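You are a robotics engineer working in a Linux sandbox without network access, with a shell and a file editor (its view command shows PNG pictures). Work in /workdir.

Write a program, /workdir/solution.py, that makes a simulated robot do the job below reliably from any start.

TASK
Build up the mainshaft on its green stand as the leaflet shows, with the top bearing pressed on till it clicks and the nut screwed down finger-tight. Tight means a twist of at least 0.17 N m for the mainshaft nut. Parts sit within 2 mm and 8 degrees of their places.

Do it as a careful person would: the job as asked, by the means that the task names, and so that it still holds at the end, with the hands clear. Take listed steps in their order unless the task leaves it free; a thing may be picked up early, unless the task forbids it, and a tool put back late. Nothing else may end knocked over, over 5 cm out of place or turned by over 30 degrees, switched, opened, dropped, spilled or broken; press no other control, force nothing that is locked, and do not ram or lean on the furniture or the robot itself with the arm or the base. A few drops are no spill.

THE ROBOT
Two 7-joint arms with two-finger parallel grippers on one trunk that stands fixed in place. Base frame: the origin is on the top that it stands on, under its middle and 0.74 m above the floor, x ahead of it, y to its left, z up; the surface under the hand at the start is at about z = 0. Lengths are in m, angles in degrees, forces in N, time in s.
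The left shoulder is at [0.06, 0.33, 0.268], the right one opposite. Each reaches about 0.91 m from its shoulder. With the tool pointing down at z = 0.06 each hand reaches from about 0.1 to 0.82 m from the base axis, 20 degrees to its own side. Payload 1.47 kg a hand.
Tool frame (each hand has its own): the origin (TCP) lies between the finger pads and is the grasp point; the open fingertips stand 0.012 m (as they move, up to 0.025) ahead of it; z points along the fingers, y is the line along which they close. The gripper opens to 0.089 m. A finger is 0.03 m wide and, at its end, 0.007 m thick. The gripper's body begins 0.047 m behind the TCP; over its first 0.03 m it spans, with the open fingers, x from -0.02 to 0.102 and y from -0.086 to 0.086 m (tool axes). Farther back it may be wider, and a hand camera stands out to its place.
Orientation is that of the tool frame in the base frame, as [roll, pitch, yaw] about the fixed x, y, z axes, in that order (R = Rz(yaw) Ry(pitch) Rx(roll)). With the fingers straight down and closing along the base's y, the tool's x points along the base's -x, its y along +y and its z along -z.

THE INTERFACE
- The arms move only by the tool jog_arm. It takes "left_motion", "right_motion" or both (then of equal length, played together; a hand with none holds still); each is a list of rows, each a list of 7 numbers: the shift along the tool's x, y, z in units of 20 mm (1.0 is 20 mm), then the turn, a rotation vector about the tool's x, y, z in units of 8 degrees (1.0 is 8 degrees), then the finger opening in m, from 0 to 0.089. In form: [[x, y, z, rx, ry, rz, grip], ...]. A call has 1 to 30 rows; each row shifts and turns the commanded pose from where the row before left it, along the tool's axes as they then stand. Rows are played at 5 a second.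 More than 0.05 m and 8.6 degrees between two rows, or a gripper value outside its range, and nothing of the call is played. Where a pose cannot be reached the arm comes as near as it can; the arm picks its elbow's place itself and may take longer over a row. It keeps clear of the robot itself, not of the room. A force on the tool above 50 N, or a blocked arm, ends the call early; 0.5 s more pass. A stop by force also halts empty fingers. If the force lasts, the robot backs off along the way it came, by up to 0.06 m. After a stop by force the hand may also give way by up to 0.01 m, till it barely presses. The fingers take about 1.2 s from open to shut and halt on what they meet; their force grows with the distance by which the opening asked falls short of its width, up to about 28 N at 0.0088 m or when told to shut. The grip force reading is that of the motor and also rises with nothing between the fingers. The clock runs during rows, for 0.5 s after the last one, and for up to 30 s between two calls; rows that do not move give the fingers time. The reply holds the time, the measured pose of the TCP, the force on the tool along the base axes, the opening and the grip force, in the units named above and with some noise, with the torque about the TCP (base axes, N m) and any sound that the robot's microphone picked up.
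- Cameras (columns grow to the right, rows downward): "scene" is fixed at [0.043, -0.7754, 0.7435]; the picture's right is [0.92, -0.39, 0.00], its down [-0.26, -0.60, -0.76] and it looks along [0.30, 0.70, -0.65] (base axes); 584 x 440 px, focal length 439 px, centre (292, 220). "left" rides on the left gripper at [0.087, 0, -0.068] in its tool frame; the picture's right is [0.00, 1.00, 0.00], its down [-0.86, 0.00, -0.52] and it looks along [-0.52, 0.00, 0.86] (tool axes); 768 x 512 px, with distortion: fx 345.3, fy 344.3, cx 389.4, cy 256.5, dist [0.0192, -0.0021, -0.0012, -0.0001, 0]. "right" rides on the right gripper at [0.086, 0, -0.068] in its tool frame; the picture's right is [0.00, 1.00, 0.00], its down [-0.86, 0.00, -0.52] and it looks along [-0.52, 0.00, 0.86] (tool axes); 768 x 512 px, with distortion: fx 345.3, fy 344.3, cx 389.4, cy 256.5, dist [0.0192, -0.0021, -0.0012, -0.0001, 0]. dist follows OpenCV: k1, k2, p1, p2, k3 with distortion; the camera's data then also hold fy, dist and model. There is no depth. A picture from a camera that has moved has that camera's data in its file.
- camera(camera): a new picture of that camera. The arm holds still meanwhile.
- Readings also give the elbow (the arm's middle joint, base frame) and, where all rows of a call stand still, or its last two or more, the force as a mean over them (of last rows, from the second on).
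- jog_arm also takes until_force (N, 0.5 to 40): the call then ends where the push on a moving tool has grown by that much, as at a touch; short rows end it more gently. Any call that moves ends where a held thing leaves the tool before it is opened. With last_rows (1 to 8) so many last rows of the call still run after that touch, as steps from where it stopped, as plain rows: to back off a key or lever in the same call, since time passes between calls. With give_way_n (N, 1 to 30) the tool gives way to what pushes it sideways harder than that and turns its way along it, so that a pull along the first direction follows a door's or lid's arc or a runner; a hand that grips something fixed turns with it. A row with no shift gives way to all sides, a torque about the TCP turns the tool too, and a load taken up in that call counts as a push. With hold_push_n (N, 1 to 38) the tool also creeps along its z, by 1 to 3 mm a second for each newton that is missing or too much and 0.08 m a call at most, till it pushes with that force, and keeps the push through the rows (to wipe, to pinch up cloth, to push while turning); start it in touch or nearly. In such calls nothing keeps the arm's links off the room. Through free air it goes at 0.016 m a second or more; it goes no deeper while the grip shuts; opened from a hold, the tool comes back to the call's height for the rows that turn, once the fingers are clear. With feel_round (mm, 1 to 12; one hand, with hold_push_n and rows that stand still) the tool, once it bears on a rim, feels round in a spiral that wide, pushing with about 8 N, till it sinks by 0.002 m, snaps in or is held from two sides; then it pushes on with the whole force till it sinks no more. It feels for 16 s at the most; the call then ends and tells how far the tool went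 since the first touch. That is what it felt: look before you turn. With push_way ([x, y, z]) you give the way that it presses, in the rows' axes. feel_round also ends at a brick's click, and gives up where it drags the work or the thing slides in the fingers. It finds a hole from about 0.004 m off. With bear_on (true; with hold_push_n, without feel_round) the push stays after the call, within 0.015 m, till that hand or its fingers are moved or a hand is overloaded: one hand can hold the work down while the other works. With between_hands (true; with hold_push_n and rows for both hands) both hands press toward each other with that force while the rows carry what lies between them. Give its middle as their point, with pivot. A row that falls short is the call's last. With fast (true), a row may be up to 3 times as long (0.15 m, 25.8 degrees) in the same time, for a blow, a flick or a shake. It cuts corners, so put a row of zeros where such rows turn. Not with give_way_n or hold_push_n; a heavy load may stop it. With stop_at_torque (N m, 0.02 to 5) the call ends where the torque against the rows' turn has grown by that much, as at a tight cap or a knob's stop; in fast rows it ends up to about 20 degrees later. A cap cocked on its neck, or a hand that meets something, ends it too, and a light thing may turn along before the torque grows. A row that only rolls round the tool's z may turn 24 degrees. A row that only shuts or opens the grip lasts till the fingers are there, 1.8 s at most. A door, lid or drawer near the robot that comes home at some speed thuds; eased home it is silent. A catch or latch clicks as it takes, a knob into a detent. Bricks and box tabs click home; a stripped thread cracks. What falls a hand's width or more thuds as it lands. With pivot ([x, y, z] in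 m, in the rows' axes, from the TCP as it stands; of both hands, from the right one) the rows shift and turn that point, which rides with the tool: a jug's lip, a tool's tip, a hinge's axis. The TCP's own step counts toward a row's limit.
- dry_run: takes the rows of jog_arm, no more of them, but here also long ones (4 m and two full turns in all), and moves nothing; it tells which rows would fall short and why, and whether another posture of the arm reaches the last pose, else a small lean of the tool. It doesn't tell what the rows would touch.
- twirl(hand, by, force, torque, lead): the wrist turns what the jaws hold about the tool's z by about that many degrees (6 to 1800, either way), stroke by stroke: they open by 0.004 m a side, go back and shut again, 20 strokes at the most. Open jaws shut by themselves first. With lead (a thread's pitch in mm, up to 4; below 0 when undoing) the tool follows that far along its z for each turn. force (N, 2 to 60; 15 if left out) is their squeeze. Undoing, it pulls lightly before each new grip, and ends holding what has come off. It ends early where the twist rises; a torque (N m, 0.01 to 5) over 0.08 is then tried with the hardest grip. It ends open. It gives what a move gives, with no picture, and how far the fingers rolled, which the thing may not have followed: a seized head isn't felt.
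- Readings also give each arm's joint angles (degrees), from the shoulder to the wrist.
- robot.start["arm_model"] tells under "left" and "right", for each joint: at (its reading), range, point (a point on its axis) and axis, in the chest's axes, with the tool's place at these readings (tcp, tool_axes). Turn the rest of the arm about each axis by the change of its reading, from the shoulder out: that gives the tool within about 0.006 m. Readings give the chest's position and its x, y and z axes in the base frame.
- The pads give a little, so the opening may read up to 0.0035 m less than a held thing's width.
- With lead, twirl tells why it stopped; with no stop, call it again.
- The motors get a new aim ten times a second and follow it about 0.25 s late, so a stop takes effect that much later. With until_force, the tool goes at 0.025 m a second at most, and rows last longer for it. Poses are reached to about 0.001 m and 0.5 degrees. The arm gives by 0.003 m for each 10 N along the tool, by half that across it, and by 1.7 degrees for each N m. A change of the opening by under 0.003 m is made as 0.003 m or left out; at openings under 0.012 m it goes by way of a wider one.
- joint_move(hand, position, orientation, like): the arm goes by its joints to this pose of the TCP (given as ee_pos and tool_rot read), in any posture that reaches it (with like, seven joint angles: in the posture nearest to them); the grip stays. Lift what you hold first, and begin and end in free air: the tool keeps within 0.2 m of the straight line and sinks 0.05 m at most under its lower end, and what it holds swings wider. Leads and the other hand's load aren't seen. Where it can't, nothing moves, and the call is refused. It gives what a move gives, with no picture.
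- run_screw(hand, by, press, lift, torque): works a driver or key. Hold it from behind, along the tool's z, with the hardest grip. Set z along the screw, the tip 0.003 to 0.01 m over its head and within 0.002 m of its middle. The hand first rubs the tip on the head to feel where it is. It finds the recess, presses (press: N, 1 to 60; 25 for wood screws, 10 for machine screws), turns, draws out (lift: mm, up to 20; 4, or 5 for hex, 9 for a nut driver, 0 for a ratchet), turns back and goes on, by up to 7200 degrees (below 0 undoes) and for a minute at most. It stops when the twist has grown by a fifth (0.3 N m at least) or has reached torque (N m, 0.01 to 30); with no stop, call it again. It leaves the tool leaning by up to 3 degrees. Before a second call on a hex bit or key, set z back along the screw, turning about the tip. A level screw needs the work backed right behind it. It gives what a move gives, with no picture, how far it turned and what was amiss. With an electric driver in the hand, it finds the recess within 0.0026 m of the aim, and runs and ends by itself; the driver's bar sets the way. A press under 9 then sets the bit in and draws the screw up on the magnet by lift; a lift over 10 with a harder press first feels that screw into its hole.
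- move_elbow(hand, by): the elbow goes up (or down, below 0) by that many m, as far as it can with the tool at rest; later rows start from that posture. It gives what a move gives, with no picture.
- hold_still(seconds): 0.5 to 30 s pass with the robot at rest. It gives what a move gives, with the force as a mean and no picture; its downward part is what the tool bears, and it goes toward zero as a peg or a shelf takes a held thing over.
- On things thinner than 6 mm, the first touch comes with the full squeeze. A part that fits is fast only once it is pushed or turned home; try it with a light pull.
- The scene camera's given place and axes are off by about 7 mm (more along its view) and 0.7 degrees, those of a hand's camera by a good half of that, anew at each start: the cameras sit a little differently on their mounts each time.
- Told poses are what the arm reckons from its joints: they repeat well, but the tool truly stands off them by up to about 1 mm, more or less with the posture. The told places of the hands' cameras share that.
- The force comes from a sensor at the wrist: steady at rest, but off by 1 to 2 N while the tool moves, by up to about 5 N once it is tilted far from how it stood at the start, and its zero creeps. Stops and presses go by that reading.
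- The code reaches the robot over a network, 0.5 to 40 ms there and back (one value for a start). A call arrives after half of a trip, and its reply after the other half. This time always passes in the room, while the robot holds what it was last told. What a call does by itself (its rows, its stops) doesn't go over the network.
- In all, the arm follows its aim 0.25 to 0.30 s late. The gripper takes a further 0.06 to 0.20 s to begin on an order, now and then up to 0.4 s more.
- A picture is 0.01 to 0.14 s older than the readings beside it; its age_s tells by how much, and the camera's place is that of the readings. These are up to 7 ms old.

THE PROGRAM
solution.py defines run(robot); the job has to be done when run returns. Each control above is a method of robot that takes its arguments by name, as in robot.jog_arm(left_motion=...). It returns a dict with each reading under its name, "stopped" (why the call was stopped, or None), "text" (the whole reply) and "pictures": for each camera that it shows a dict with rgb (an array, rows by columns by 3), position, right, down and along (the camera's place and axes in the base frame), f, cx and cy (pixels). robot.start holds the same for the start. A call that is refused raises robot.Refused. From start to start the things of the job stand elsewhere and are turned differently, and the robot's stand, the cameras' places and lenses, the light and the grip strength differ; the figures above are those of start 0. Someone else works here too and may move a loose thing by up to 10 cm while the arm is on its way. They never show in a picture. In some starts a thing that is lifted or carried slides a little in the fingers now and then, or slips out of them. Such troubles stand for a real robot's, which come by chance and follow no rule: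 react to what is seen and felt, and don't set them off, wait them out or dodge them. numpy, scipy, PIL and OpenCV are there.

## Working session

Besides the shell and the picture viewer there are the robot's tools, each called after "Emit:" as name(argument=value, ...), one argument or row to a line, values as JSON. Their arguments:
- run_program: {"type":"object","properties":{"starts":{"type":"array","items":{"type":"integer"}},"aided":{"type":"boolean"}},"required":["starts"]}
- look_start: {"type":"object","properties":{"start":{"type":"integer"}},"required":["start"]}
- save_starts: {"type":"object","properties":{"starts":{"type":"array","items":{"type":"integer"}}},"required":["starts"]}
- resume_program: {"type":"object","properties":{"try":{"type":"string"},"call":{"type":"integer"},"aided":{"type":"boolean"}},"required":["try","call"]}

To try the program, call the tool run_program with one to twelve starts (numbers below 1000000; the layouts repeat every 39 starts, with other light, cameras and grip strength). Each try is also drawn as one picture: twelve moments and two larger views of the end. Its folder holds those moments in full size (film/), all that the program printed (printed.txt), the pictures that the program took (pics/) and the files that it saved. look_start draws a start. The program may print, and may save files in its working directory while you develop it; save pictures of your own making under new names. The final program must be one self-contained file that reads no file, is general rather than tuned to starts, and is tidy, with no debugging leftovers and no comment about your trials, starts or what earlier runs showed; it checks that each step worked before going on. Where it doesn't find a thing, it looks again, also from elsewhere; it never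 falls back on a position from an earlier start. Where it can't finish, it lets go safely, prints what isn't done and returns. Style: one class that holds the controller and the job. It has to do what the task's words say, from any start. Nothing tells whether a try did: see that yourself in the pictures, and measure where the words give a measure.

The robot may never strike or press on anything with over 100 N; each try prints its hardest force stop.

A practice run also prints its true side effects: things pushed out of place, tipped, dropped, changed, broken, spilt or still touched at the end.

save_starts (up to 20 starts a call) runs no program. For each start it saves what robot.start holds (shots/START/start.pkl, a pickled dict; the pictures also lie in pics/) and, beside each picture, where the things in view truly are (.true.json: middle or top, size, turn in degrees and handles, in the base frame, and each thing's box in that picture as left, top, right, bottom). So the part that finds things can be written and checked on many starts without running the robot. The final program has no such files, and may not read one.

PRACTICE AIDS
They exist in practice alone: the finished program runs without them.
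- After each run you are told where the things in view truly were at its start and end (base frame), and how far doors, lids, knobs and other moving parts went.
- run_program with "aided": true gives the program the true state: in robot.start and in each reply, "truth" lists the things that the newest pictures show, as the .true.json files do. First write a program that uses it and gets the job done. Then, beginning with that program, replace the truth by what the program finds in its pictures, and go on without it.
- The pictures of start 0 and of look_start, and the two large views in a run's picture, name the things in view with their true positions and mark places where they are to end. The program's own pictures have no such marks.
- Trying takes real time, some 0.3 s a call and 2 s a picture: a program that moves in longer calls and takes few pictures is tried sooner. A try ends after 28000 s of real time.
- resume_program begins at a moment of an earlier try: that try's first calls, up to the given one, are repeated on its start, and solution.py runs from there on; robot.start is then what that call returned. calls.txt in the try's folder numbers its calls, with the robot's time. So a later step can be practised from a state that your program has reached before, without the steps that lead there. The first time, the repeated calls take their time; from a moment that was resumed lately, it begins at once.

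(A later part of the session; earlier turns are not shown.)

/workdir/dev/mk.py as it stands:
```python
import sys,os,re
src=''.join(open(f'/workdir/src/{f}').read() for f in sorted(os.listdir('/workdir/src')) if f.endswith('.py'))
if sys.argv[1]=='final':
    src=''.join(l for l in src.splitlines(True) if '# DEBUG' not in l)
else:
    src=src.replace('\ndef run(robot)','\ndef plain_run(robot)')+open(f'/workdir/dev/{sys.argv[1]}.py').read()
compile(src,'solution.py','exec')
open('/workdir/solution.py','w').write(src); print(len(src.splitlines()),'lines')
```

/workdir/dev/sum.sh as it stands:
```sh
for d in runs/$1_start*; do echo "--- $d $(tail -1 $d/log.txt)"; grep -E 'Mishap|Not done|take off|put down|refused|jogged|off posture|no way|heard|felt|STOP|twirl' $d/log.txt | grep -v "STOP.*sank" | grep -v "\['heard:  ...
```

Emit:
run_program(
  starts=[156,158,160,162,163,166,169,170,172,174,176,178],
)

```text
start 156: the program ran to its end; ended at 1330 s after 901 calls; force stops 0; side effects: none; picture: runs/040_start156/film.png
truly, at the start (base frame, m): copper thrust ring middle [0.252, -0.112, 0.019], turned -89.0 degrees; needle bearing middle [0.191, 0.269, 0.017], turned 4.0 degrees; red-ringed gear middle [0.428, 0.178, 0.022], turned -147.0 degrees; brass synchro ring middle [0.243, 0.124, 0.02], turned -59.0 degrees; synchro hub middle [0.078, -0.134, 0.009], turned -127.0 degrees; grooved shift sleeve middle [0.328, 0.121, 0.021], turned -37.0 degrees; brass synchro ring middle [0.339, -0.195, 0.02], turned -23.0 degrees; needle bearing middle [0.422, -0.198, 0.022], turned 7.0 degrees; blue-ringed gear middle [0.423, -0.311, 0.022], turned -160.0 degrees; yellow-ringed gear middle [0.386, 0.015, 0.009], turned 166.0 degrees; distance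 sleeve middle [0.221, 0.32, 0.015], turned 159.0 degrees; green-ringed gear middle [0.122, -0.041, 0.008], turned -113.0 degrees; black lock washer middle [0.332, 0.291, 0.019], turned 51.0 degrees; mainshaft bearing middle [0.182, -0.405, 0.007], turned -74.0 degrees; mainshaft nut middle [0.083, 0.23, 0.007], turned 60.0 degrees; left gear board middle [0.33, 0.206, 0.009], turned -92.0 degrees
truly, at the end (base frame, m): red-ringed gear middle [0.281, 0.001, 0.071], turned -159.0 degrees; grooved shift sleeve middle [0.28, 0.0, 0.093], turned -60.0 degrees; brass synchro ring middle [0.279, 0.0, 0.105], turned 10.0 degrees; blue-ringed gear middle [0.28, 0.0, 0.115], turned -112.0 degrees; yellow-ringed gear middle [0.28, 0.0, 0.137], turned 149.0 degrees; distance sleeve middle [0.28, 0.0, 0.151], turned 163.0 degrees; green-ringed gear middle [0.28, 0.0, 0.165], turned -93.0 degrees; black lock washer middle [0.28, 0.0, 0.189], turned -46.0 degrees; mainshaft bearing middle [0.28, 0.0, 0.18], turned -86.0 degrees; mainshaft nut middle [0.28, 0.0, 0.197], turned 19.0 degrees; pump cover middle [0.29, 0.58, 0.069], turned -90.0 degrees; brass wear plate middle [0.29, 0.58, 0.055], turned -90.0 degrees; flange nut middle [0.29, 0.524, 0.082], turned -90.0 degrees
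needed []

start 158: the program ran to its end; ended at 1034 s after 728 calls; force stops 0; side effects: none; picture: runs/040_start158/film.png
truly, at the start (base frame, m): copper thrust ring middle [0.24, -0.02, 0.019], turned -90.0 degrees; needle bearing middle [0.455, 0.114, 0.013], turned -21.0 degrees; red-ringed gear middle [0.125, 0.107, 0.013], turned 48.0 degrees; brass synchro ring middle [0.244, 0.219, 0.02], turned -60.0 degrees; synchro hub middle [0.136, -0.084, 0.009], turned 108.0 degrees; grooved shift sleeve middle [0.238, 0.384, 0.021], turned 81.0 degrees; brass synchro ring middle [0.325, -0.105, 0.02], turned -24.0 degrees; needle bearing middle [0.106, 0.004, 0.013], turned 102.0 degrees; blue-ringed gear middle [0.053, -0.161, 0.013], turned -4.0 degrees; yellow-ringed gear middle [0.312, 0.298, 0.018], turned 78.0 degrees; distance sleeve middle [0.428, 0.213, 0.015], turned -68.0 degrees; green-ringed gear middle [0.382, 0.084, 0.008], turned 152.0 degrees; black lock washer middle [0.337, 0.385, 0.019], turned 50.0 degrees; mainshaft bearing middle [0.187, -0.324, 0.007], turned 0.0 degrees; mainshaft nut middle [0.162, 0.186, 0.007], turned 45.0 degrees; pump gear middle [0.26, 0.51, 0.036], turned -90.0 degrees
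truly, at the end (base frame, m): red-ringed gear middle [0.281, 0.099, 0.071], turned 33.0 degrees; brass synchro ring middle [0.28, 0.1, 0.105], turned -85.0 degrees; grooved shift sleeve middle [0.28, 0.1, 0.093], turned 27.0 degrees; blue-ringed gear middle [0.28, 0.1, 0.115], turned -5.0 degrees; yellow-ringed gear middle [0.28, 0.1, 0.137], turned 28.0 degrees; distance sleeve middle [0.28, 0.1, 0.151], turned -79.0 degrees; green-ringed gear middle [0.28, 0.1, 0.165], turned 149.0 degrees; black lock washer middle [0.281, 0.1, 0.189], turned -20.0 degrees; mainshaft bearing middle [0.28, 0.1, 0.18], turned -179.0 degrees; mainshaft nut middle [0.28, 0.1, 0.197], turned 78.0 degrees; wooden gear block middle [0.26, 0.51, 0.013], turned -90.0 degrees
needed []

start 160: the program ran to its end; ended at 1131 s after 781 calls; force stops 0; side effects: none; picture: runs/040_start160/film.png
truly, at the start (base frame, m): copper thrust ring middle [0.24, -0.22, 0.019], turned -90.0 degrees; needle bearing middle [0.078, 0.036, 0.013], turned -30.0 degrees; red-ringed gear middle [0.429, 0.19, 0.022], turned 107.0 degrees; brass synchro ring middle [0.25, 0.021, 0.02], turned -59.0 degrees; grooved shift sleeve middle [0.169, -0.12, 0.012], turned 104.0 degrees; brass synchro ring middle [0.325, -0.305, 0.02], turned -24.0 degrees; needle bearing middle [0.286, -0.519, 0.013], turned 174.0 degrees; blue-ringed gear middle [0.103, -0.242, 0.013], turned 83.0 degrees; yellow-ringed gear middle [0.416, -0.078, 0.009], turned -144.0 degrees; distance sleeve middle [0.203, 0.19, 0.011], turned 123.0 degrees; green-ringed gear middle [0.396, -0.181, 0.017], turned 159.0 degrees; black lock washer middle [0.34, 0.188, 0.019], turned 51.0 degrees; mainshaft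 bearing middle [0.408, -0.433, 0.015], turned -18.0 degrees; mainshaft nut middle [0.451, 0.011, 0.016], turned -106.0 degrees
truly, at the end (base frame, m): red-ringed gear middle [0.28, -0.1, 0.071], turned 94.0 degrees; grooved shift sleeve middle [0.28, -0.1, 0.093], turned 88.0 degrees; brass synchro ring middle [0.28, -0.1, 0.105], turned 19.0 degrees; blue-ringed gear middle [0.279, -0.1, 0.115], turned 18.0 degrees; yellow-ringed gear middle [0.28, -0.1, 0.137], turned -152.0 degrees; distance sleeve middle [0.28, -0.1, 0.151], turned 26.0 degrees; green-ringed gear middle [0.28, -0.099, 0.165], turned 150.0 degrees; black lock washer middle [0.28, -0.1, 0.189], turned 48.0 degrees; mainshaft bearing middle [0.28, -0.1, 0.18], turned 95.0 degrees; mainshaft nut middle [0.28, -0.1, 0.197], turned -123.0 degrees
needed []

start 162: the program ran to its end; ended at 1237 s after 843 calls; force stops 0; side effects: none; picture: runs/040_start162/film.png
truly, at the start (base frame, m): copper thrust ring middle [0.254, -0.054, 0.019], turned -92.0 degrees; needle bearing middle [0.106, 0.203, 0.013], turned 163.0 degrees; red-ringed gear middle [0.477, 0.367, 0.018], turned 98.0 degrees; brass synchro ring middle [0.254, 0.217, 0.02], turned -54.0 degrees; synchro hub middle [0.208, 0.111, 0.014], turned 59.0 degrees; grooved shift sleeve middle [0.385, 0.265, 0.021], turned 154.0 degrees; brass synchro ring middle [0.336, -0.143, 0.02], turned -26.0 degrees; needle bearing middle [0.346, -0.256, 0.022], turned 79.0 degrees; blue-ringed gear middle [0.33, -0.055, 0.022], turned -64.0 degrees; yellow-ringed gear middle [0.39, 0.101, 0.009], turned 4.0 degrees; green-ringed gear middle [0.127, -0.112, 0.008], turned 81.0 degrees; black lock washer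 middle [0.329, 0.391, 0.019], turned 56.0 degrees; mainshaft bearing middle [0.452, -0.229, 0.016], turned -103.0 degrees; mainshaft nut middle [0.263, 0.325, 0.016], turned -40.0 degrees; left gear board middle [0.334, 0.306, 0.009], turned -87.0 degrees; mainshaft leaflet middle [0.611, 0.084, 0.133], turned -87.0 degrees
truly, at the end (base frame, m): red-ringed gear middle [0.281, 0.101, 0.071], turned -44.0 degrees; brass synchro ring middle [0.28, 0.1, 0.105], turned -58.0 degrees; grooved shift sleeve middle [0.28, 0.1, 0.093], turned 127.0 degrees; blue-ringed gear middle [0.28, 0.101, 0.115], turned -48.0 degrees; yellow-ringed gear middle [0.28, 0.1, 0.137], turned -29.0 degrees; distance sleeve middle [0.28, 0.1, 0.151], turned 64.0 degrees; green-ringed gear middle [0.28, 0.1, 0.165], turned 149.0 degrees; black lock washer middle [0.28, 0.1, 0.189], turned -15.0 degrees; mainshaft bearing middle [0.28, 0.1, 0.18], turned -75.0 degrees; mainshaft nut middle [0.28, 0.1, 0.197], turned -92.0 degrees; flange nut middle [0.29, 0.624, 0.082], turned -90.0 degrees; pump cover middle [0.29, 0.68, 0.069], turned -90.0 degrees; brass wear plate middle [0.29, 0.68, 0.055], turned -90.0 degrees; pump gear middle [0.26, 0.51, 0.036], turned -90.0 degrees; wooden gear block middle [0.26, 0.51, 0.013], turned -90.0 degrees
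needed []

start 163: the program ran to its end; ended at 1130 s after 760 calls; force stops 0; side effects: none; picture: runs/040_start163/film.png
truly, at the start (base frame, m): copper thrust ring middle [0.192, -0.164, 0.019], turned -91.0 degrees; needle bearing middle [0.311, 0.128, 0.022], turned -25.0 degrees; red-ringed gear middle [0.356, 0.246, 0.022], turned 30.0 degrees; brass synchro ring middle [0.19, 0.07, 0.02], turned -57.0 degrees; synchro hub middle [0.365, -0.208, 0.018], turned 63.0 degrees; grooved shift sleeve middle [0.015, 0.169, 0.012], turned -116.0 degrees; brass synchro ring middle [0.276, -0.25, 0.02], turned -25.0 degrees; needle bearing middle [0.11, -0.164, 0.013], turned 57.0 degrees; blue-ringed gear middle [0.137, -0.455, 0.013], turned -167.0 degrees; yellow-ringed gear middle [0.302, -0.047, 0.013], turned -138.0 degrees; distance sleeve middle [0.093, 0.228, 0.006], turned 111.0 degrees; green-ringed gear middle [0.01, -0.096, 0.008], turned 48.0 degrees; black lock washer middle [0.275, 0.24, 0.019], turned 53.0 degrees; mainshaft bearing middle [0.026, -0.216, 0.007], turned -4.0 degrees; mainshaft nut middle [0.37, -0.092, 0.007], turned -7.0 degrees; mainshaft leaflet middle [0.524, -0.049, 0.133], turned -93.0 degrees
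truly, at the end (base frame, m): red-ringed gear middle [0.231, -0.049, 0.071], turned 43.0 degrees; brass synchro ring middle [0.23, -0.05, 0.105], turned -86.0 degrees; grooved shift sleeve middle [0.23, -0.049, 0.093], turned 173.0 degrees; blue-ringed gear middle [0.23, -0.05, 0.115], turned -165.0 degrees; yellow-ringed gear middle [0.23, -0.049, 0.137], turned -91.0 degrees; distance sleeve middle [0.23, -0.05, 0.151], turned 171.0 degrees; green-ringed gear middle [0.23, -0.05, 0.165], turned -86.0 degrees; black lock washer middle [0.23, -0.051, 0.189], turned 40.0 degrees; mainshaft bearing middle [0.23, -0.05, 0.18], turned -74.0 degrees; mainshaft nut middle [0.23, -0.05, 0.197], turned 37.0 degrees; pump gear middle [0.21, 0.36, 0.036], turned -90.0 degrees
needed []

start 166: the program ran to its end; ended at 1224 s after 843 calls; force stops 0; side effects: none; picture: runs/040_start166/film.png
truly, at the start (base frame, m): copper thrust ring middle [0.24, -0.07, 0.019], turned -90.0 degrees; needle bearing middle [0.452, 0.084, 0.013], turned 115.0 degrees; red-ringed gear middle [0.484, 0.321, 0.019], turned -121.0 degrees; brass synchro ring middle [0.255, 0.177, 0.02], turned -59.0 degrees; synchro hub middle [0.075, -0.216, 0.009], turned -113.0 degrees; grooved shift sleeve middle [0.372, 0.244, 0.021], turned -102.0 degrees; brass synchro ring middle [0.325, -0.155, 0.02], turned -24.0 degrees; needle bearing middle [0.203, -0.317, 0.013], turned 0.0 degrees; blue-ringed gear middle [0.335, -0.046, 0.022], turned 130.0 degrees; yellow-ringed gear middle [0.196, 0.061, 0.009], turned 19.0 degrees; distance sleeve middle [0.178, 0.265, 0.006], turned 76.0 degrees; green-ringed gear middle [0.375, 0.038, 0.008], turned -39.0 degrees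; black lock washer middle [0.346, 0.343, 0.019], turned 51.0 degrees; mainshaft bearing middle [0.068, -0.122, 0.007], turned 63.0 degrees; mainshaft nut middle [0.282, 0.304, 0.016], turned -34.0 degrees; left gear board middle [0.343, 0.258, 0.009], turned -92.0 degrees
truly, at the end (base frame, m): red-ringed gear middle [0.28, 0.051, 0.071], turned -78.0 degrees; brass synchro ring middle [0.28, 0.049, 0.105], turned -64.0 degrees; grooved shift sleeve middle [0.28, 0.05, 0.093], turned -148.0 degrees; blue-ringed gear middle [0.281, 0.049, 0.115], turned -156.0 degrees; yellow-ringed gear middle [0.28, 0.05, 0.137], turned 89.0 degrees; distance sleeve middle [0.28, 0.05, 0.151], turned 150.0 degrees; green-ringed gear middle [0.28, 0.05, 0.165], turned -32.0 degrees; black lock washer middle [0.28, 0.049, 0.189], turned 48.0 degrees; mainshaft bearing middle [0.28, 0.05, 0.18], turned 93.0 degrees; mainshaft nut middle [0.28, 0.05, 0.197], turned -18.0 degrees; flange nut middle [0.29, 0.686, 0.082], turned -90.0 degrees; pump cover middle [0.29, 0.63, 0.069], turned -90.0 degrees; flange nut middle [0.29, 0.574, 0.082], turned -90.0 degrees; brass wear plate middle [0.29, 0.63, 0.055], turned -90.0 degrees; pump gear middle [0.26, 0.46, 0.036], turned -90.0 degrees; wooden gear block middle [0.26, 0.46, 0.013], turned -90.0 degrees
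needed []

start 169: the program ran to its end; ended at 1220 s after 885 calls; force stops 0; side effects: none; picture: runs/040_start169/film.png
truly, at the start (base frame, m): copper thrust ring middle [0.24, -0.22, 0.019], turned -90.0 degrees; needle bearing middle [0.104, 0.2, 0.013], turned -79.0 degrees; red-ringed gear middle [0.416, 0.186, 0.022], turned 126.0 degrees; brass synchro ring middle [0.24, 0.02, 0.02], turned -57.0 degrees; synchro hub middle [0.149, -0.095, 0.009], turned -91.0 degrees; grooved shift sleeve middle [0.43, -0.114, 0.012], turned 31.0 degrees; brass synchro ring middle [0.325, -0.305, 0.02], turned -24.0 degrees; blue-ringed gear middle [0.274, -0.4, 0.022], turned -35.0 degrees; yellow-ringed gear middle [0.331, 0.105, 0.018], turned 104.0 degrees; distance sleeve middle [0.337, -0.005, 0.015], turned -39.0 degrees; green-ringed gear middle [0.316, -0.184, 0.017], turned 32.0 degrees; black lock washer middle [0.325, 0.19, 0.019], turned 53.0 degrees; mainshaft bearing middle [0.402, -0.483, 0.007], turned -176.0 degrees; mainshaft nut middle [0.145, 0.055, 0.007], turned 20.0 degrees
truly, at the end (base frame, m): red-ringed gear middle [0.279, -0.1, 0.071], turned 70.0 degrees; brass synchro ring middle [0.281, -0.1, 0.105], turned -87.0 degrees; grooved shift sleeve middle [0.28, -0.099, 0.093], turned 41.0 degrees; brass synchro ring middle [0.28, -0.1, 0.081], turned 18.0 degrees; blue-ringed gear middle [0.281, -0.101, 0.115], turned 22.0 degrees; yellow-ringed gear middle [0.28, -0.1, 0.137], turned 89.0 degrees; distance sleeve middle [0.28, -0.1, 0.151], turned -38.0 degrees; green-ringed gear middle [0.28, -0.1, 0.165], turned 93.0 degrees; black lock washer middle [0.28, -0.1, 0.189], turned 43.0 degrees; mainshaft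 bearing middle [0.28, -0.1, 0.18], turned -101.0 degrees; mainshaft nut middle [0.28, -0.1, 0.197], turned 76.0 degrees; pump cover middle [0.29, 0.48, 0.069], turned -90.0 degrees
needed []

start 170: the program ran to its end; ended at 1107 s after 746 calls; force stops 0; side effects: none; picture: runs/040_start170/film.png
truly, at the start (base frame, m): copper thrust ring middle [0.252, -0.009, 0.019], turned -88.0 degrees; needle bearing middle [0.123, 0.469, 0.013], turned -6.0 degrees; red-ringed gear middle [0.395, 0.268, 0.022], turned 125.0 degrees; brass synchro ring middle [0.232, 0.229, 0.02], turned -58.0 degrees; synchro hub middle [0.109, 0.116, 0.009], turned -163.0 degrees; grooved shift sleeve middle [0.369, 0.142, 0.012], turned 55.0 degrees; brass synchro ring middle [0.34, -0.091, 0.02], turned -22.0 degrees; needle bearing middle [0.173, -0.097, 0.013], turned 41.0 degrees; blue-ringed gear middle [0.149, -0.24, 0.013], turned -85.0 degrees; yellow-ringed gear middle [0.216, 0.334, 0.018], turned -27.0 degrees; distance sleeve middle [0.441, 0.388, 0.015], turned 104.0 degrees; green-ringed gear middle [0.432, -0.219, 0.014], turned -9.0 degrees; black lock washer middle [0.321, 0.397, 0.019], turned 52.0 degrees; mainshaft bearing middle [0.428, -0.009, 0.016], turned 63.0 degrees; mainshaft nut middle [0.453, 0.096, 0.007], turned -120.0 degrees; flange nut middle [0.29, 0.624, 0.082], turned -90.0 degrees
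truly, at the end (base frame, m): red-ringed gear middle [0.28, 0.099, 0.071], turned 106.0 degrees; brass synchro ring middle [0.28, 0.1, 0.105], turned -68.0 degrees; grooved shift sleeve middle [0.28, 0.1, 0.093], turned 31.0 degrees; blue-ringed gear middle [0.28, 0.1, 0.115], turned -150.0 degrees; yellow-ringed gear middle [0.28, 0.1, 0.137], turned -89.0 degrees; distance sleeve middle [0.28, 0.1, 0.151], turned 19.0 degrees; green-ringed gear middle [0.28, 0.1, 0.165], turned 149.0 degrees; black lock washer middle [0.28, 0.099, 0.189], turned -2.0 degrees; mainshaft bearing middle [0.28, 0.1, 0.18], turned 93.0 degrees; mainshaft nut middle [0.28, 0.1, 0.197], turned -58.0 degrees; flange nut middle [0.29, 0.624, 0.082], turned -90.0 degrees; pump cover middle [0.29, 0.68, 0.069], turned -90.0 degrees; pump gear middle [0.26, 0.51, 0.036], turned -90.0 degrees; wooden gear block middle [0.26, 0.51, 0.013], turned -90.0 degrees
needed []

start 172: the program ran to its end; ended at 1311 s after 830 calls; force stops 0; side effects: none; picture: runs/040_start172/film.png
truly, at the start (base frame, m): copper thrust ring middle [0.24, -0.22, 0.019], turned -90.0 degrees; needle bearing middle [0.412, -0.096, 0.013], turned -38.0 degrees; red-ringed gear middle [0.425, 0.191, 0.022], turned -76.0 degrees; brass synchro ring middle [0.24, 0.02, 0.02], turned -57.0 degrees; synchro hub middle [0.26, -0.439, 0.015], turned -176.0 degrees; grooved shift sleeve middle [0.349, 0.08, 0.021], turned -60.0 degrees; brass synchro ring middle [0.325, -0.305, 0.02], turned -24.0 degrees; needle bearing middle [0.415, -0.355, 0.022], turned 149.0 degrees; blue-ringed gear middle [0.117, -0.209, 0.013], turned -104.0 degrees; yellow-ringed gear middle [0.199, -0.073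, 0.009], turned 110.0 degrees; distance sleeve middle [0.441, 0.088, 0.015], turned -1.0 degrees; green-ringed gear middle [0.191, -0.141, 0.008], turned -173.0 degrees; black lock washer middle [0.325, 0.19, 0.019], turned 53.0 degrees; mainshaft bearing middle [0.484, -0.472, 0.007], turned -65.0 degrees; mainshaft nut middle [0.16, 0.219, 0.007], turned 12.0 degrees; right gear board middle [0.325, -0.305, 0.009], turned -90.0 degrees
truly, at the end (base frame, m): red-ringed gear middle [0.28, -0.1, 0.071], turned -82.0 degrees; grooved shift sleeve middle [0.281, -0.1, 0.093], turned -108.0 degrees; brass synchro ring middle [0.28, -0.1, 0.105], turned 15.0 degrees; blue-ringed gear middle [0.28, -0.1, 0.115], turned 165.0 degrees; yellow-ringed gear middle [0.28, -0.1, 0.137], turned 28.0 degrees; distance sleeve middle [0.28, -0.1, 0.151], turned -16.0 degrees; green-ringed gear middle [0.28, -0.1, 0.165], turned -149.0 degrees; black lock washer middle [0.281, -0.099, 0.189], turned 39.0 degrees; mainshaft bearing middle [0.28, -0.1, 0.18], turned 24.0 degrees; mainshaft nut middle [0.28, -0.1, 0.197], turned 63.0 degrees
needed []

start 174: the program ran to its end; ended at 1207 s after 841 calls; force stops 0; side effects: none; picture: runs/040_start174/film.png
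truly, at the start (base frame, m): copper thrust ring middle [0.226, -0.217, 0.019], turned -85.0 degrees; needle bearing middle [0.467, 0.042, 0.017], turned -83.0 degrees; red-ringed gear middle [0.027, 0.173, 0.013], turned -129.0 degrees; brass synchro ring middle [0.24, 0.02, 0.02], turned -57.0 degrees; synchro hub middle [0.26, -0.381, 0.018], turned -59.0 degrees; grooved shift sleeve middle [0.238, 0.117, 0.021], turned -168.0 degrees; brass synchro ring middle [0.318, -0.294, 0.02], turned -19.0 degrees; needle bearing middle [0.4, -0.357, 0.022], turned -115.0 degrees; blue-ringed gear middle [0.162, -0.084, 0.013], turned -145.0 degrees; yellow-ringed gear middle [0.426, 0.193, 0.018], turned 163.0 degrees; distance sleeve middle [0.155, 0.038, 0.006], turned 104.0 degrees; green-ringed gear middle [0.284, -0.472, 0.008], turned -150.0 degrees; black lock washer middle [0.325, 0.19, 0.019], turned 53.0 degrees; mainshaft nut middle [0.369, -0.097, 0.007], turned 176.0 degrees; left gear board middle [0.325, 0.105, 0.009], turned -90.0 degrees; pump gear middle [0.26, 0.31, 0.036], turned -90.0 degrees
truly, at the end (base frame, m): red-ringed gear middle [0.279, -0.099, 0.071], turned 85.0 degrees; grooved shift sleeve middle [0.28, -0.1, 0.093], turned 176.0 degrees; brass synchro ring middle [0.28, -0.1, 0.105], turned 0.0 degrees; blue-ringed gear middle [0.28, -0.099, 0.115], turned -157.0 degrees; yellow-ringed gear middle [0.28, -0.1, 0.137], turned 149.0 degrees; distance sleeve middle [0.28, -0.1, 0.151], turned 105.0 degrees; green-ringed gear middle [0.28, -0.1, 0.165], turned -90.0 degrees; black lock washer middle [0.28, -0.1, 0.189], turned 39.0 degrees; mainshaft bearing middle [0.28, -0.1, 0.18], turned 136.0 degrees; mainshaft nut middle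 [0.28, -0.1, 0.197], turned 176.0 degrees; pump cover middle [0.29, 0.48, 0.069], turned -90.0 degrees; brass wear plate middle [0.29, 0.48, 0.055], turned -90.0 degrees; flange nut middle [0.29, 0.424, 0.082], turned -90.0 degrees
needed []

start 176: the program ran to its end; ended at 1250 s after 829 calls; force stops 0; side effects: none; picture: runs/040_start176/film.png
truly, at the start (base frame, m): copper thrust ring middle [0.25, -0.119, 0.019], turned -91.0 degrees; needle bearing middle [0.156, 0.017, 0.013], turned -27.0 degrees; red-ringed gear middle [0.334, 0.191, 0.022], turned 161.0 degrees; brass synchro ring middle [0.24, 0.12, 0.02], turned -57.0 degrees; synchro hub middle [0.371, -0.31, 0.018], turned 156.0 degrees; grooved shift sleeve middle [0.424, 0.089, 0.021], turned 42.0 degrees; brass synchro ring middle [0.334, -0.205, 0.02], turned -25.0 degrees; needle bearing middle [0.258, -0.414, 0.013], turned 37.0 degrees; blue-ringed gear middle [0.147, -0.057, 0.013], turned -146.0 degrees; yellow-ringed gear middle [0.13, 0.206, 0.009], turned -84.0 degrees; distance sleeve middle [0.38, 0.307, 0.015], turned 15.0 degrees; green-ringed gear middle [0.233, -0.327, 0.017], turned 58.0 degrees; black lock washer middle [0.325, 0.29, 0.019], turned 53.0 degrees; mainshaft bearing middle [0.146, -0.18, 0.007], turned 109.0 degrees; mainshaft nut middle [0.247, 0.316, 0.016], turned 136.0 degrees; right gear board middle [0.334, -0.205, 0.009], turned -91.0 degrees
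truly, at the end (base frame, m): red-ringed gear middle [0.28, 0.001, 0.071], turned 138.0 degrees; brass synchro ring middle [0.28, 0.0, 0.105], turned -86.0 degrees; grooved shift sleeve middle [0.28, 0.0, 0.093], turned 3.0 degrees; blue-ringed gear middle [0.28, 0.0, 0.115], turned -175.0 degrees; yellow-ringed gear middle [0.28, 0.0, 0.137], turned -151.0 degrees; distance sleeve middle [0.28, 0.0, 0.151], turned 10.0 degrees; green-ringed gear middle [0.28, 0.0, 0.165], turned 90.0 degrees; black lock washer middle [0.281, 0.0, 0.189], turned -21.0 degrees; mainshaft bearing middle [0.28, 0.0, 0.18], turned 108.0 degrees; mainshaft nut middle [0.28, 0.0, 0.197], turned 137.0 degrees; pump gear middle [0.26, 0.41, 0.036], turned -90.0 degrees; wooden gear block middle [0.26, 0.41, 0.013], turned -90.0 degrees
needed []

start 178: the program ran to its end; ended at 1119 s after 779 calls; force stops 0; side effects: none; picture: runs/040_start178/film.png
truly, at the start (base frame, m): copper thrust ring middle [0.24, -0.32, 0.019], turned -90.0 degrees; needle bearing middle [0.108, 0.121, 0.013], turned -167.0 degrees; red-ringed gear middle [0.443, -0.092, 0.022], turned 9.0 degrees; brass synchro ring middle [0.242, -0.076, 0.02], turned -57.0 degrees; synchro hub middle [0.436, -0.465, 0.018], turned -28.0 degrees; grooved shift sleeve middle [0.058, -0.097, 0.012], turned -4.0 degrees; brass synchro ring middle [0.325, -0.405, 0.02], turned -24.0 degrees; needle bearing middle [0.346, -0.603, 0.013], turned 80.0 degrees; blue-ringed gear middle [0.41, -0.198, 0.013], turned -57.0 degrees; yellow-ringed gear middle [0.166, -0.159, 0.009], turned -84.0 degrees; distance sleeve middle [0.463, 0.071, 0.011], turned 106.0 degrees; green-ringed gear middle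 [0.317, -0.509, 0.017], turned 16.0 degrees; black lock washer middle [0.327, 0.094, 0.019], turned 53.0 degrees; mainshaft bearing middle [0.232, -0.425, 0.016], turned -130.0 degrees; mainshaft nut middle [0.212, -0.236, 0.007], turned 107.0 degrees; mainshaft leaflet middle [0.616, -0.166, 0.133], turned -92.0 degrees
truly, at the end (base frame, m): red-ringed gear middle [0.28, -0.201, 0.071], turned 13.0 degrees; grooved shift sleeve middle [0.28, -0.201, 0.093], turned 3.0 degrees; brass synchro ring middle [0.28, -0.2, 0.105], turned 7.0 degrees; blue-ringed gear middle [0.28, -0.2, 0.115], turned -35.0 degrees; yellow-ringed gear middle [0.28, -0.2, 0.137], turned -90.0 degrees; distance sleeve middle [0.28, -0.2, 0.151], turned 6.0 degrees; green-ringed gear middle [0.28, -0.2, 0.165], turned 86.0 degrees; black lock washer middle [0.281, -0.2, 0.189], turned 33.0 degrees; mainshaft bearing middle [0.28, -0.2, 0.18], turned -84.0 degrees; mainshaft nut middle [0.28, -0.2, 0.197], turned 38.0 degrees; pump cover middle [0.29, 0.38, 0.069], turned -90.0 degrees
needed []
```

```bash
cd /workdir; bash dev/sum.sh 040 | grep -v twirl
```

```text
--- runs/040_start156 real 1904 sim 1330.2
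refused left [  56.6  -28.5    1.1  163.5  -15.2   75.8 -168.7] [ 70. -34.   1. 168. -40.  68. 134.]
jogged [ 22.4 -53.5  56.4 170.7   4.1  55.2  98. ] None
off posture left [ 22.4 -53.5  56.4 170.7   4.1  55.2  98. ] [ 70. -34.   1. 168. -40.  68. 134.]
  put down pitch -40 l 243.7 193.5 45.9 TOUCH
take off left [-0.7 -0.  -0.8] -0.8 1.17 [ 30.   1.  -1. 119.  43.  93.  48.]
  STOP 858.3 stopped (right hand): the held thing left the tool
   ['heard: thud'] 858.3
off posture right [ 52.5  -5.    0.3 112.3  -3.   88.   -1. ] [ 57.  -3.   0. 110.  -1.  89.  -3.]
Mishap: the mainshaft bearing slipped out of the fingers.
  STOP 944.6 stopped (right hand): the held thing left the tool
   ['heard: thud'] 944.6
off posture right [ 40.5 -15.5   0.5 126.3   0.2  68.   -5.9] [ 56. -16.  -0. 124.  -0.  71.  -4.]
Mishap: the mainshaft bearing slipped out of the fingers.
  put down pitch -40 r 130.4 118.0 30.1 TOUCH
--- runs/040_start158 real 1778 sim 1033.9
  pressed r 281.9 102.4 212.9 
--- runs/040_start160 real 1822 sim 1131.2
  felt -> 171.0 r 281.0 -99.0 202.0 it sank and bears again, or is held from two sides
no way False left [ 76.  14.   5. 143. -17. -18.   8.]
refused left [ 78.7  -1.1 -11.8 149.3 -29.6 -19.4  84.6] [ 96. -41. -23. 154.  -7.  28. -17.]
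jogged [117.2 -50.7 -42.3 151.6 -39.   35.2   7. ] None
off posture left [117.2 -50.7 -42.3 151.6 -39.   35.2   7. ] [  60.    5.   -1.  138.   55.   63. -139.]
  put down pitch -48 l 118.8 -64.8 34.9 TOUCH
  felt -> 174.0 r 278.9 -100.4 200.1 it sank and bears again, or is held from two sides
  STOP 904.8 the held thing left the tool
off posture left [  12.6   -1.1  -20.1  109.7   -0.7   71.4 -103.7] [-100.  -25.    0.  135.    0.   70.  -90.]
--- runs/040_start162 real 1974 sim 1237.0
  put down pitch 0 r 84.9 132.1 30.2 TOUCH
take off left [-0.7 -0.  -0.7] -0.8 0.96 [ 52.  15.   0.  97.  -7. 120.  -8.]
  felt -> 102.9 l 285.5 95.9 135.9 
  felt -> 144.5 l 280.9 99.9 173.3 it sank and bears again, or is held from two sides
  felt -> 174.8 r 279.3 99.9 200.8 it sank and bears again, or is held from two sides
--- runs/040_start163 real 1729 sim 1130.0
  put down pitch -0 r 228.2 149.4 38.0 TOUCH
no way False right [ 97.  13.   1. 121. -12.  46. -88.]
no way False right [ 98.  16.   1. 116. -10.  52. -60.]
no way False left [  92.   15.    4.  123.  -19.   31. -129.]
no way False left [ 96.  19.   3. 115. -22.  42. -95.]
no way False left [ 95.  14.  -3. 126.   9.  25. 160.]
no way False left [ 96.  19.   3. 115. -22.  42.  85.]
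no way False left [ 95.  15.  -4. 124.  17.  29. -42.]
refused left [ 68.1  14.1  12.3 145.9 -39.5 -21.1  16. ] [ 80. -14.   9. 146. -19.  23. -22.]
jogged [ 72.7 -14.5  16.  146.2 -14.4  22.3 -25.5] None
  put down pitch -40 l 93.4 80.4 28.3 TOUCH
--- runs/040_start166 real 1795 sim 1224.2
refused left [ 53.1  16.5  17.8 141.1 -59.7 -20.2  27.1] [  66.   -6.    4.  124.    5.   77. -105.]
jogged [  11.3  -11.6   55.   123.4   13.5   77.9 -112.7] None
off posture left [  11.3  -11.6   55.   123.4   13.5   77.9 -112.7] [  64.   18.   -1.  116.   27.   79. -150.]
  put down pitch -40 l 141.4 -66.0 29.4 TOUCH
  STOP 616.0 the held thing left the tool
  STOP 628.7 stopped (right hand): the held thing left the tool
   ['heard: thud'] 628.7
off posture right [ 45.9 -10.1   3.3 118.5   0.3  71.1  -7.9] [ 60.  -8.  -0. 116.  -0.  72.  -0.]
Mishap: the blue-ringed gear slipped out of the fingers.
--- runs/040_start169 real 1902 sim 1219.9
take off right [-0.7  0.  -0.7] -0.66 1.01 [ 46.   5.  -0. 106.   0. 110.   1.]
  put down pitch 42 r 397.4 53.2 51.3 TOUCH
  felt -> 169.2 l 284.5 -111.7 202.2 it sank and bears again, or is held from two sides
refused right [ 41.6  33.4 -72.8 140.8  15.8  94.5 153.2] [ 25.  15. -55. 132.  24. 112.  77.]
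jogged [ 21.9  13.4 -51.7 131.8  23.5 111.9  78.5] None
refused right [ 21.9  13.4 -51.7 131.8  23.5 111.9  78.5] [ -22.   11.   -1.  135.   49.   83. -152.]
jogged [   2.7   12.6  -26.2  133.7   51.7   87.4 -153.9] None
  put down pitch -62 r 401.0 -280.4 42.3 TOUCH
  felt -> 174.7 r 279.1 -100.2 201.0 it sank and bears again, or is held from two sides
  STOP 999.2 the held thing left the tool
--- runs/040_start170 real 1673 sim 1106.8
refused left [ 58.4  15.9  12.9 140.9 -34.3 -17.   15.9] [  53.  -21.    3.  130.   11.   86. -109.]
jogged [  31.3  -22.3   21.6  129.3   16.6   87.4 -115.2] None
off posture left [  31.3  -22.3   21.6  129.3   16.6   87.4 -115.2] [  63.   13.   -1.  121.   26.   79. -151.]
  put down pitch -40 l 139.9 -37.6 36.6 TOUCH
  felt -> 198.8 l 279.7 100.3 227.2 it sank and bears again, or is held from two sides
--- runs/040_start172 real 2089 sim 1310.7
take off right [-0.8 -0.  -0.6] -0.66 1.26 [ 56.   2.   0. 110. -13. 107. -18.]
  felt -> 80.8 r 285.9 -96.6 110.7 
take off right [-0.7 -0.  -0.7] -0.66 1.0 [ 61.  -1.   0. 114. -19. 104. -27.]
  felt -> 123.8 r 281.8 -98.0 152.5 it sank and bears again, or is held from two sides
  felt -> 115.3 r 281.3 -97.8 144.0 it sank and bears again, or is held from two sides
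  felt -> 109.6 r 281.2 -96.8 138.7 it sank and bears again, or is held from two sides
  felt -> 107.3 r 283.8 -96.8 136.2 
  STOP 1056.6 the held thing left the tool
  felt -> 199.6 r 277.1 -99.5 228.3 
--- runs/040_start174 real 1923 sim 1207.2
no way False right [  95.   13.    2.  122.  -12.   42. -105.]
take off right [-0.7 -0.  -0.7] -0.8 1.27 [ 80. -48.   1. 164. -57.  68. -74.]
  felt -> 170.9 l 279.3 -98.3 199.3 it sank and bears again, or is held from two sides
  felt -> 170.2 r 280.1 -99.4 197.3 it sank and bears again, or is held from two sides
  STOP 975.1 the held thing left the tool
--- runs/040_start176 real 1979 sim 1249.5
take off left [-0.6  0.  -0.8] -0.8 1.43 [ 30.   1.  -1. 119.  43.  93.  48.]
  felt -> 81.7 l 285.1 0.7 111.4 it sank and bears again, or is held from two sides
Mishap: the yellow-ringed gear is not where it was seen.
  put down pitch -55 r 290.1 195.0 35.8 TOUCH
  felt -> 199.0 l 279.9 0.9 228.0 it sank and bears again, or is held from two sides
--- runs/040_start178 real 1819 sim 1119.2
refused left [  65.3   19.5    3.2   86.2   -1.2   74.8 -149.1] [ 68.  19.   0.  87.  -0.  74. -90.]
jogged [ 68.8  19.   -1.2  86.9   0.4  74.  -98.6] None
  felt -> 174.0 r 279.5 -200.8 202.2 it sank and bears again, or is held from two sides
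no way False left [ 78.  16.   2. 127. -82.  23. 111.]
refused right [143.1 -56.9 -46.1 155.  134.1 -42.1 109.6] [113. -52. -46. 169. 130. -60.  91.]
jogged [120.7 -58.7 -49.2 168.9 126.  -64.5  98.6] None
no way True right [113. -52. -46. 169. 130. -60.  91.]
no way False right [ 86. -22.   5. 168. -32.  74. 154.]
no way False left [ 82.  16.   1. 129. -99.  29. 129.]
refused right [126.9 -33.4 -31.4 150.5 146.2 -45.5  98.7] [ 80. -33. -27. 164. 151. -43.  60.]
jogged [109.1 -45.5 -42.  166.  134.5 -54.4  87. ] None
off posture right [109.1 -45.5 -42.  166.  134.5 -54.4  87. ] [ 80. -33. -27. 164. 151. -43.  60.]
refused right [109.1 -45.5 -42.  166.  134.5 -54.4  87. ] [ 80. -33. -27. 164. 151. -43.  60.]
jogged [110.3 -44.5 -40.8 164.7 135.5 -53.9  87.6] None
off posture right [110.3 -44.5 -40.8 164.7 135.5 -53.9  87.6] [ 80. -33. -27. 164. 151. -43.  60.]
refused right [110.3 -44.5 -40.8 164.7 135.5 -53.9  87.6] [ 80. -33. -27. 164. 151. -43.  60.]
jogged [112.2 -44.1 -40.2 163.6 135.8 -54.1  88.8] None
off posture right [112.2 -44.1 -40.2 163.6 135.8 -54.1  88.8] [ 80. -33. -27. 164. 151. -43.  60.]
refused right [112.2 -44.1 -40.2 163.6 135.8 -54.1  88.8] [ 80. -33. -27. 164. 151. -43.  60.]
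jogged [113.  -43.2 -39.9 162.4 136.4 -53.7  89. ] None
off posture right [113.  -43.2 -39.9 162.4 136.4 -53.7  89. ] [ 80. -33. -27. 164. 151. -43.  60.]
no way False right [ 80. -33. -27. 164. 151. -43.  60.]
refused right [ 52.3 -29.3  43.2 169.5 -17.2  66.8 140.4] [ 54.  -1.  10. 127.  14.  94. -84.]
jogged [ 61.4  -1.2   2.9 126.6  14.5  94.2 -84. ] None
  put down pitch -48 r 145.5 -43.3 28.9 TOUCH
```

View /workdir/runs/040_start172/film.png

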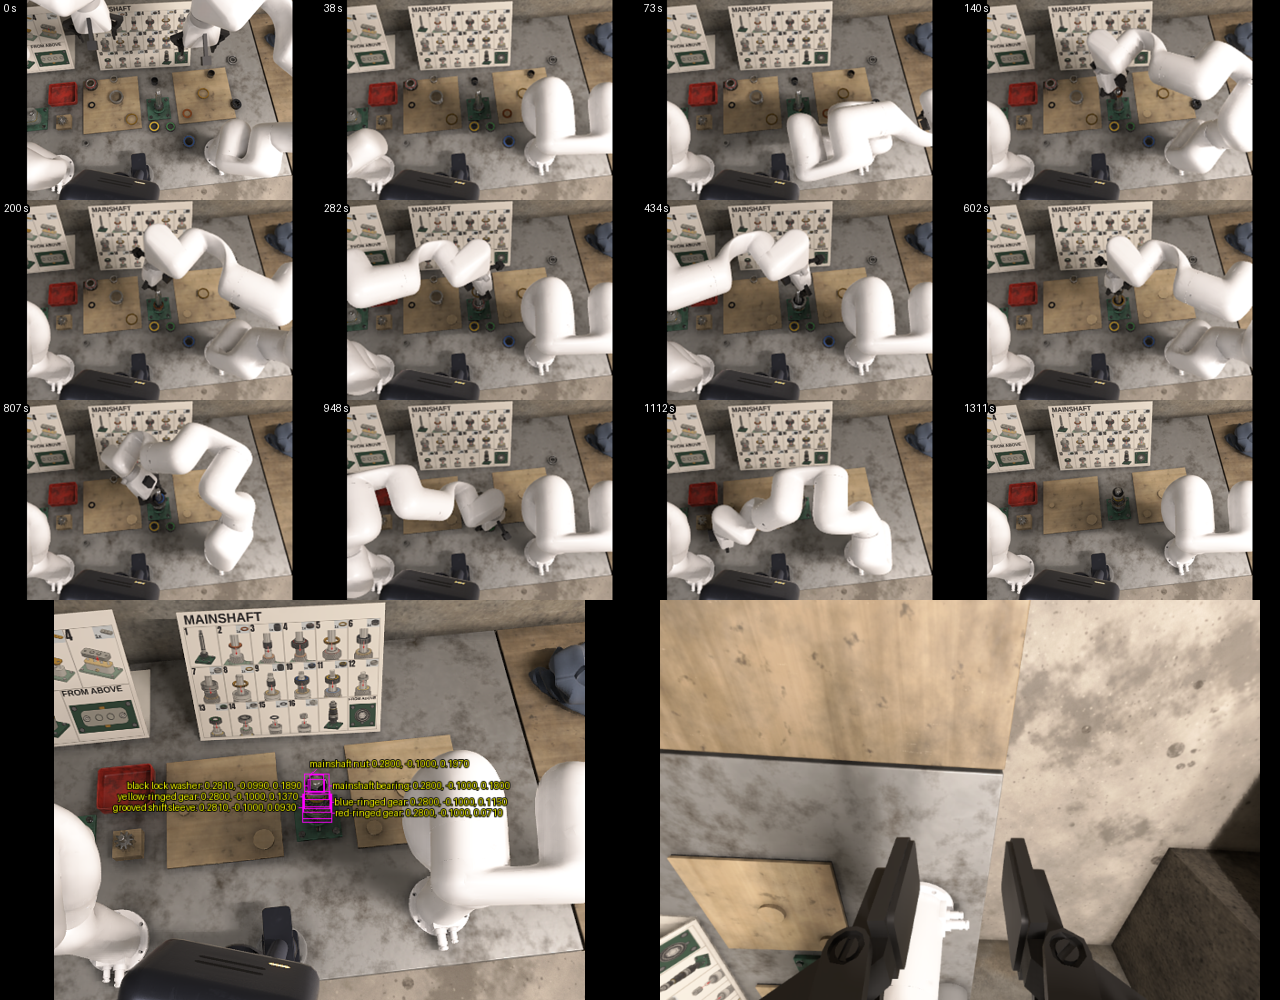

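```bash
cd /workdir; for s in 160 169 172 174 166; do echo "--- $s"; grep -B4 -A3 -E "STOP [0-9.]+ the held thing" runs/040_start$s/log.txt | cut -c1-150; done; grep -B6 -A8 "felt -> 199.6" runs/040_start172/log.txt | cut -c1-170
```

```text
--- 160
--- 169
--- 172
--- 174
--- 166
  #81 sight nut [159.2 220.3   7.7] tilt 1 score 0.69
  #82 sight nut [159.7 220.4   7.3] tilt 1 score 0.67
  closed r 160.0 220.5 29.5  F [-1.0, -0.2, 2.7] -0.02 w 0.0241 27.7 
  #83 held nut [ 279.  -100.8  262.9] tilt 1 score 0.82
     held [ 5.2  0.  22.4] -> [ 5.4 -0.  21.5] pitch 14.9 -> 14.4
  lower 188.0 -> 205.7 r 277.6 -100.0 234.4 TOUCH F [-1.1, 1.7, -0.4] -0.01 w 0.0241 28.3 
  felt -> 199.6 r 277.1 -99.5 228.3  F [1.7, 3.5, 5.4] -0.02 w 0.0241 28.1 ['the right tool went since the first touch: [-0.0003, -0.0004, 0.0]']
  lower 188.0 -> 199.9 r 277.0 -99.4 228.6 TOUCH F [3.3, 2.4, -0.3] -0.01 w 0.0241 27.8 
  #84 on shaft 10.2 0.3/0.23 nut [278.4 -99.3 206.7] tilt 1 score 0.73
  #85 on shaft 10.2 0.3/0.23 nut [278.4 -99.3 206.7] tilt 1 score 0.73
  twirl r 279.7 -100.7 223.0  F [0.0, -0.2, -0.2] 0.0 w 0.0372 0.0 ['fingers rolled: 1080.0', 'strokes: 7']
  STOP 1298.5 the twist at the wrist rose to the torque asked for
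  twirl r 280.1 -100.0 217.4 the twist at the wrist rose to the torque asked for F [-0.1, -0.4, 0.5] 0.0 w 0.0404 0.0 ['fingers rolled: 1034.0', 'strokes: 8']
  #86 on shaft 1.0 0.5/0.54 nut [278.7 -99.  197.5] tilt 1 score 0.54
  #87 on shaft 1.0 0.5/0.54 nut [278.7 -99.  197.5] tilt 1 score 0.54
```

```bash
cd /workdir; for s in 160 169 172 174 166; do echo "--- $s"; grep -m1 -B4 -A3 -E "STOP.*the held thing" runs/040_start$s/log.txt | cut -c1-190; done
```

```text
--- 160
  #66 on shaft 1.7 0.4/0.72 bearing [281.  -99.9 181.7] tilt 1 score 0.72
  on bearing r 279.3 -99.3 213.9 TOUCH F [-0.6, -0.3, 1.6] 0.02 w 0.0232 0.0 
   ['heard: snap'] 903.5
  pressed r 281.0 -98.6 212.4  F [-5.7, -7.2, 26.3] 0.03 w 0.02 7.4 ['heard: snap']
  STOP 904.8 stopped in row 1 (right hand): the held thing left the tool; the commanded pose is now the measured one
  #67 on shaft 0.2 0.6/0.76 bearing [ 280.2 -100.   180.2] tilt 1 score 0.76
  #68 on shaft 0.2 0.6/0.76 bearing [ 280.2 -100.   180.2] tilt 1 score 0.76
== washer 910.8
--- 169
  #81 on shaft 1.6 0.7/0.77 bearing [279.7 -99.4 181.6] tilt 2 score 0.77
  on bearing r 280.0 -99.8 213.8 TOUCH F [0.0, 0.3, 1.2] 0.0 w 0.0228 0.2 
   ['heard: snap'] 998.3
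  pressed r 282.3 -98.9 211.9  F [-3.9, -6.5, 24.4] 0.03 w 0.0279 3.2 ['heard: snap']
  STOP 999.2 stopped in row 1 (right hand): the held thing left the tool; the commanded pose is now the measured one
  #82 on shaft 0.7 0.1/0.79 bearing [280.4 -99.4 180.7] tilt 0 score 0.79
  #83 on shaft 0.7 0.1/0.79 bearing [280.4 -99.4 180.7] tilt 0 score 0.79
== washer 1005.2
--- 172
  #73 on shaft 2.1 0.8/0.76 bearing [278.8 -98.7 182.1] tilt 1 score 0.76
  on bearing r 279.1 -100.9 214.5 TOUCH F [-0.3, -0.5, 1.2] 0.0 w 0.0227 0.0 
   ['heard: snap'] 1055.5
  pressed r 279.6 -98.7 211.8  F [-4.6, -2.2, 23.4] -0.04 w 0.0279 2.1 ['heard: snap']
  STOP 1056.6 stopped in row 1 (right hand): the held thing left the tool; the commanded pose is now the measured one
  #74 on shaft 1.2 0.2/0.67 bearing [278.7 -99.3 181.2] tilt 1 score 0.67
  #75 on shaft 1.2 0.2/0.67 bearing [278.7 -99.3 181.2] tilt 1 score 0.67
== washer 1062.7
--- 174
  #67 on shaft 1.9 0.4/0.77 bearing [280.4 -99.3 181.9] tilt 2 score 0.77
  on bearing r 280.0 -98.6 214.2 TOUCH F [-1.3, -0.6, 1.1] 0.02 w 0.0229 0.0 
   ['heard: snap'] 974.2
  pressed r 280.9 -98.2 212.9  F [-5.2, -8.1, 27.7] 0.02 w 0.024 2.4 ['heard: snap']
  STOP 975.1 stopped in row 1 (right hand): the held thing left the tool; the commanded pose is now the measured one
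  #68 on shaft 1.1 0.6/0.76 bearing [280.1 -99.2 181.1] tilt 1 score 0.76
  #69 on shaft 1.1 0.6/0.76 bearing [280.1 -99.2 181.1] tilt 1 score 0.76
== washer 981.1
--- 166
plan right 255 0 0.018 0.13 [ 46.  -5.   0. 141.  -0.  44. -29.]
  #43 sight blue [335.6 -46.7  22.8] tilt 1 score 1.06
  #44 sight blue [335.8 -46.2  23.1] tilt 0 score 1.04
  closed r 334.9 -47.6 44.9  F [0.0, 0.5, 0.2] -0.01 w 0.052 28.2 
  STOP 616.0 stopped in row 1 (right hand): the held thing left the tool; the commanded pose is now the measured one
plan right 255 0 0.018 0.13 [ 46.  -5.   0. 141.  -0.  44. -29.]
  #45 sight blue [336.2 -46.8  22.9] tilt 0 score 1.05
  #46 sight blue [336.  -47.1  22.5] tilt 0 score 1.03
```

```bash
cd /workdir; python dev/mk.py final; grep -n -i -E "debug|trial|start [0-9]|run [0-9]|truth|open\(|pickle|import " solution.py; grep -n "#" solution.py | grep -v -- "-----" | cut -c1-140; tail -30 solution.py; md5sum solution.py; cp solution.py /workdir/dev/final_v1.py
```

```text
1677 lines
2:import heapq
3:from contextlib import suppress
4:from types import SimpleNamespace as Record
6:import cv2
7:import numpy as np
8:from scipy import ndimage
9:from scipy.optimize import least_squares
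10:from scipy.spatial.transform import Rotation
1455:        for trial, twist in enumerate((20, -20, 0, 3, -3)):
1456:            if trial == 2:
16:# The leaflet's steps, each with the height at which the part's underside comes to rest.
21:# Width, height, and how far above its underside the fingertips take hold of a part.
39:# Each kind's shape in mm: the rings that make it up (bore radius, outer radius, bottom, top), and the
40:# circles that show as edges (radius, height, weight).
63:# A circle on each kind's top (radius and height in mm), and its colour there beside the grey bench's:
64:# the logarithms of red and of blue over green, and the least and the most of the brightness.
75:# The gears whose two sides differ, as they look upside down.
79:# Where a part's underside stops until it is pressed or screwed home.
95:# Balls that fill an arm: joint, axis and distance along it, axis and distance aside, radius.
103:# Balls that fill the wrist, the gripper's body and its camera: place in the tool frame, radius.
108:# Balls that fill a finger: x, y from its pad outward, z from its tip, radius.
                if np.linalg.norm(self.pose(hand)[0][:2] - self.stand) < 0.06:
                    self.on_the_shaft = None
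                elif self.holds(hand):
                    arm.way_out = arm.aim
                    self.move(hand, arm.aim[0] * (1, 1, 0), stride=0.01, until_force=3)
                self.let_go(hand)
            self.withdraw(hand)
        self.surveyed = bool(self.on_the_shaft)

    def build(self):
        """Goes through the leaflet's steps and folds the arms away."""
        while self.needed and self.mishaps < 7:
            name, seat = STEPS[-len(self.needed)]
            try:
                self.do_step(name, seat)
                self.mishaps = 0
            except self.failures as why:
                print(f"Mishap: {why}.")
                self.mishaps += 1
                self.recover()
        for hand in HANDS:
            self.park(hand)
        if self.needed:
            print("Not done: " + ", ".join(KINDS[name].name for name in self.needed) + ".")
        else:
            print("The mainshaft is built up, with the bearing pressed home and the nut tight.")


def run(robot):
    MainshaftBuilder(robot).build()
d2f6c18048cc81bae0b27e69cf8d4a79  solution.py
```

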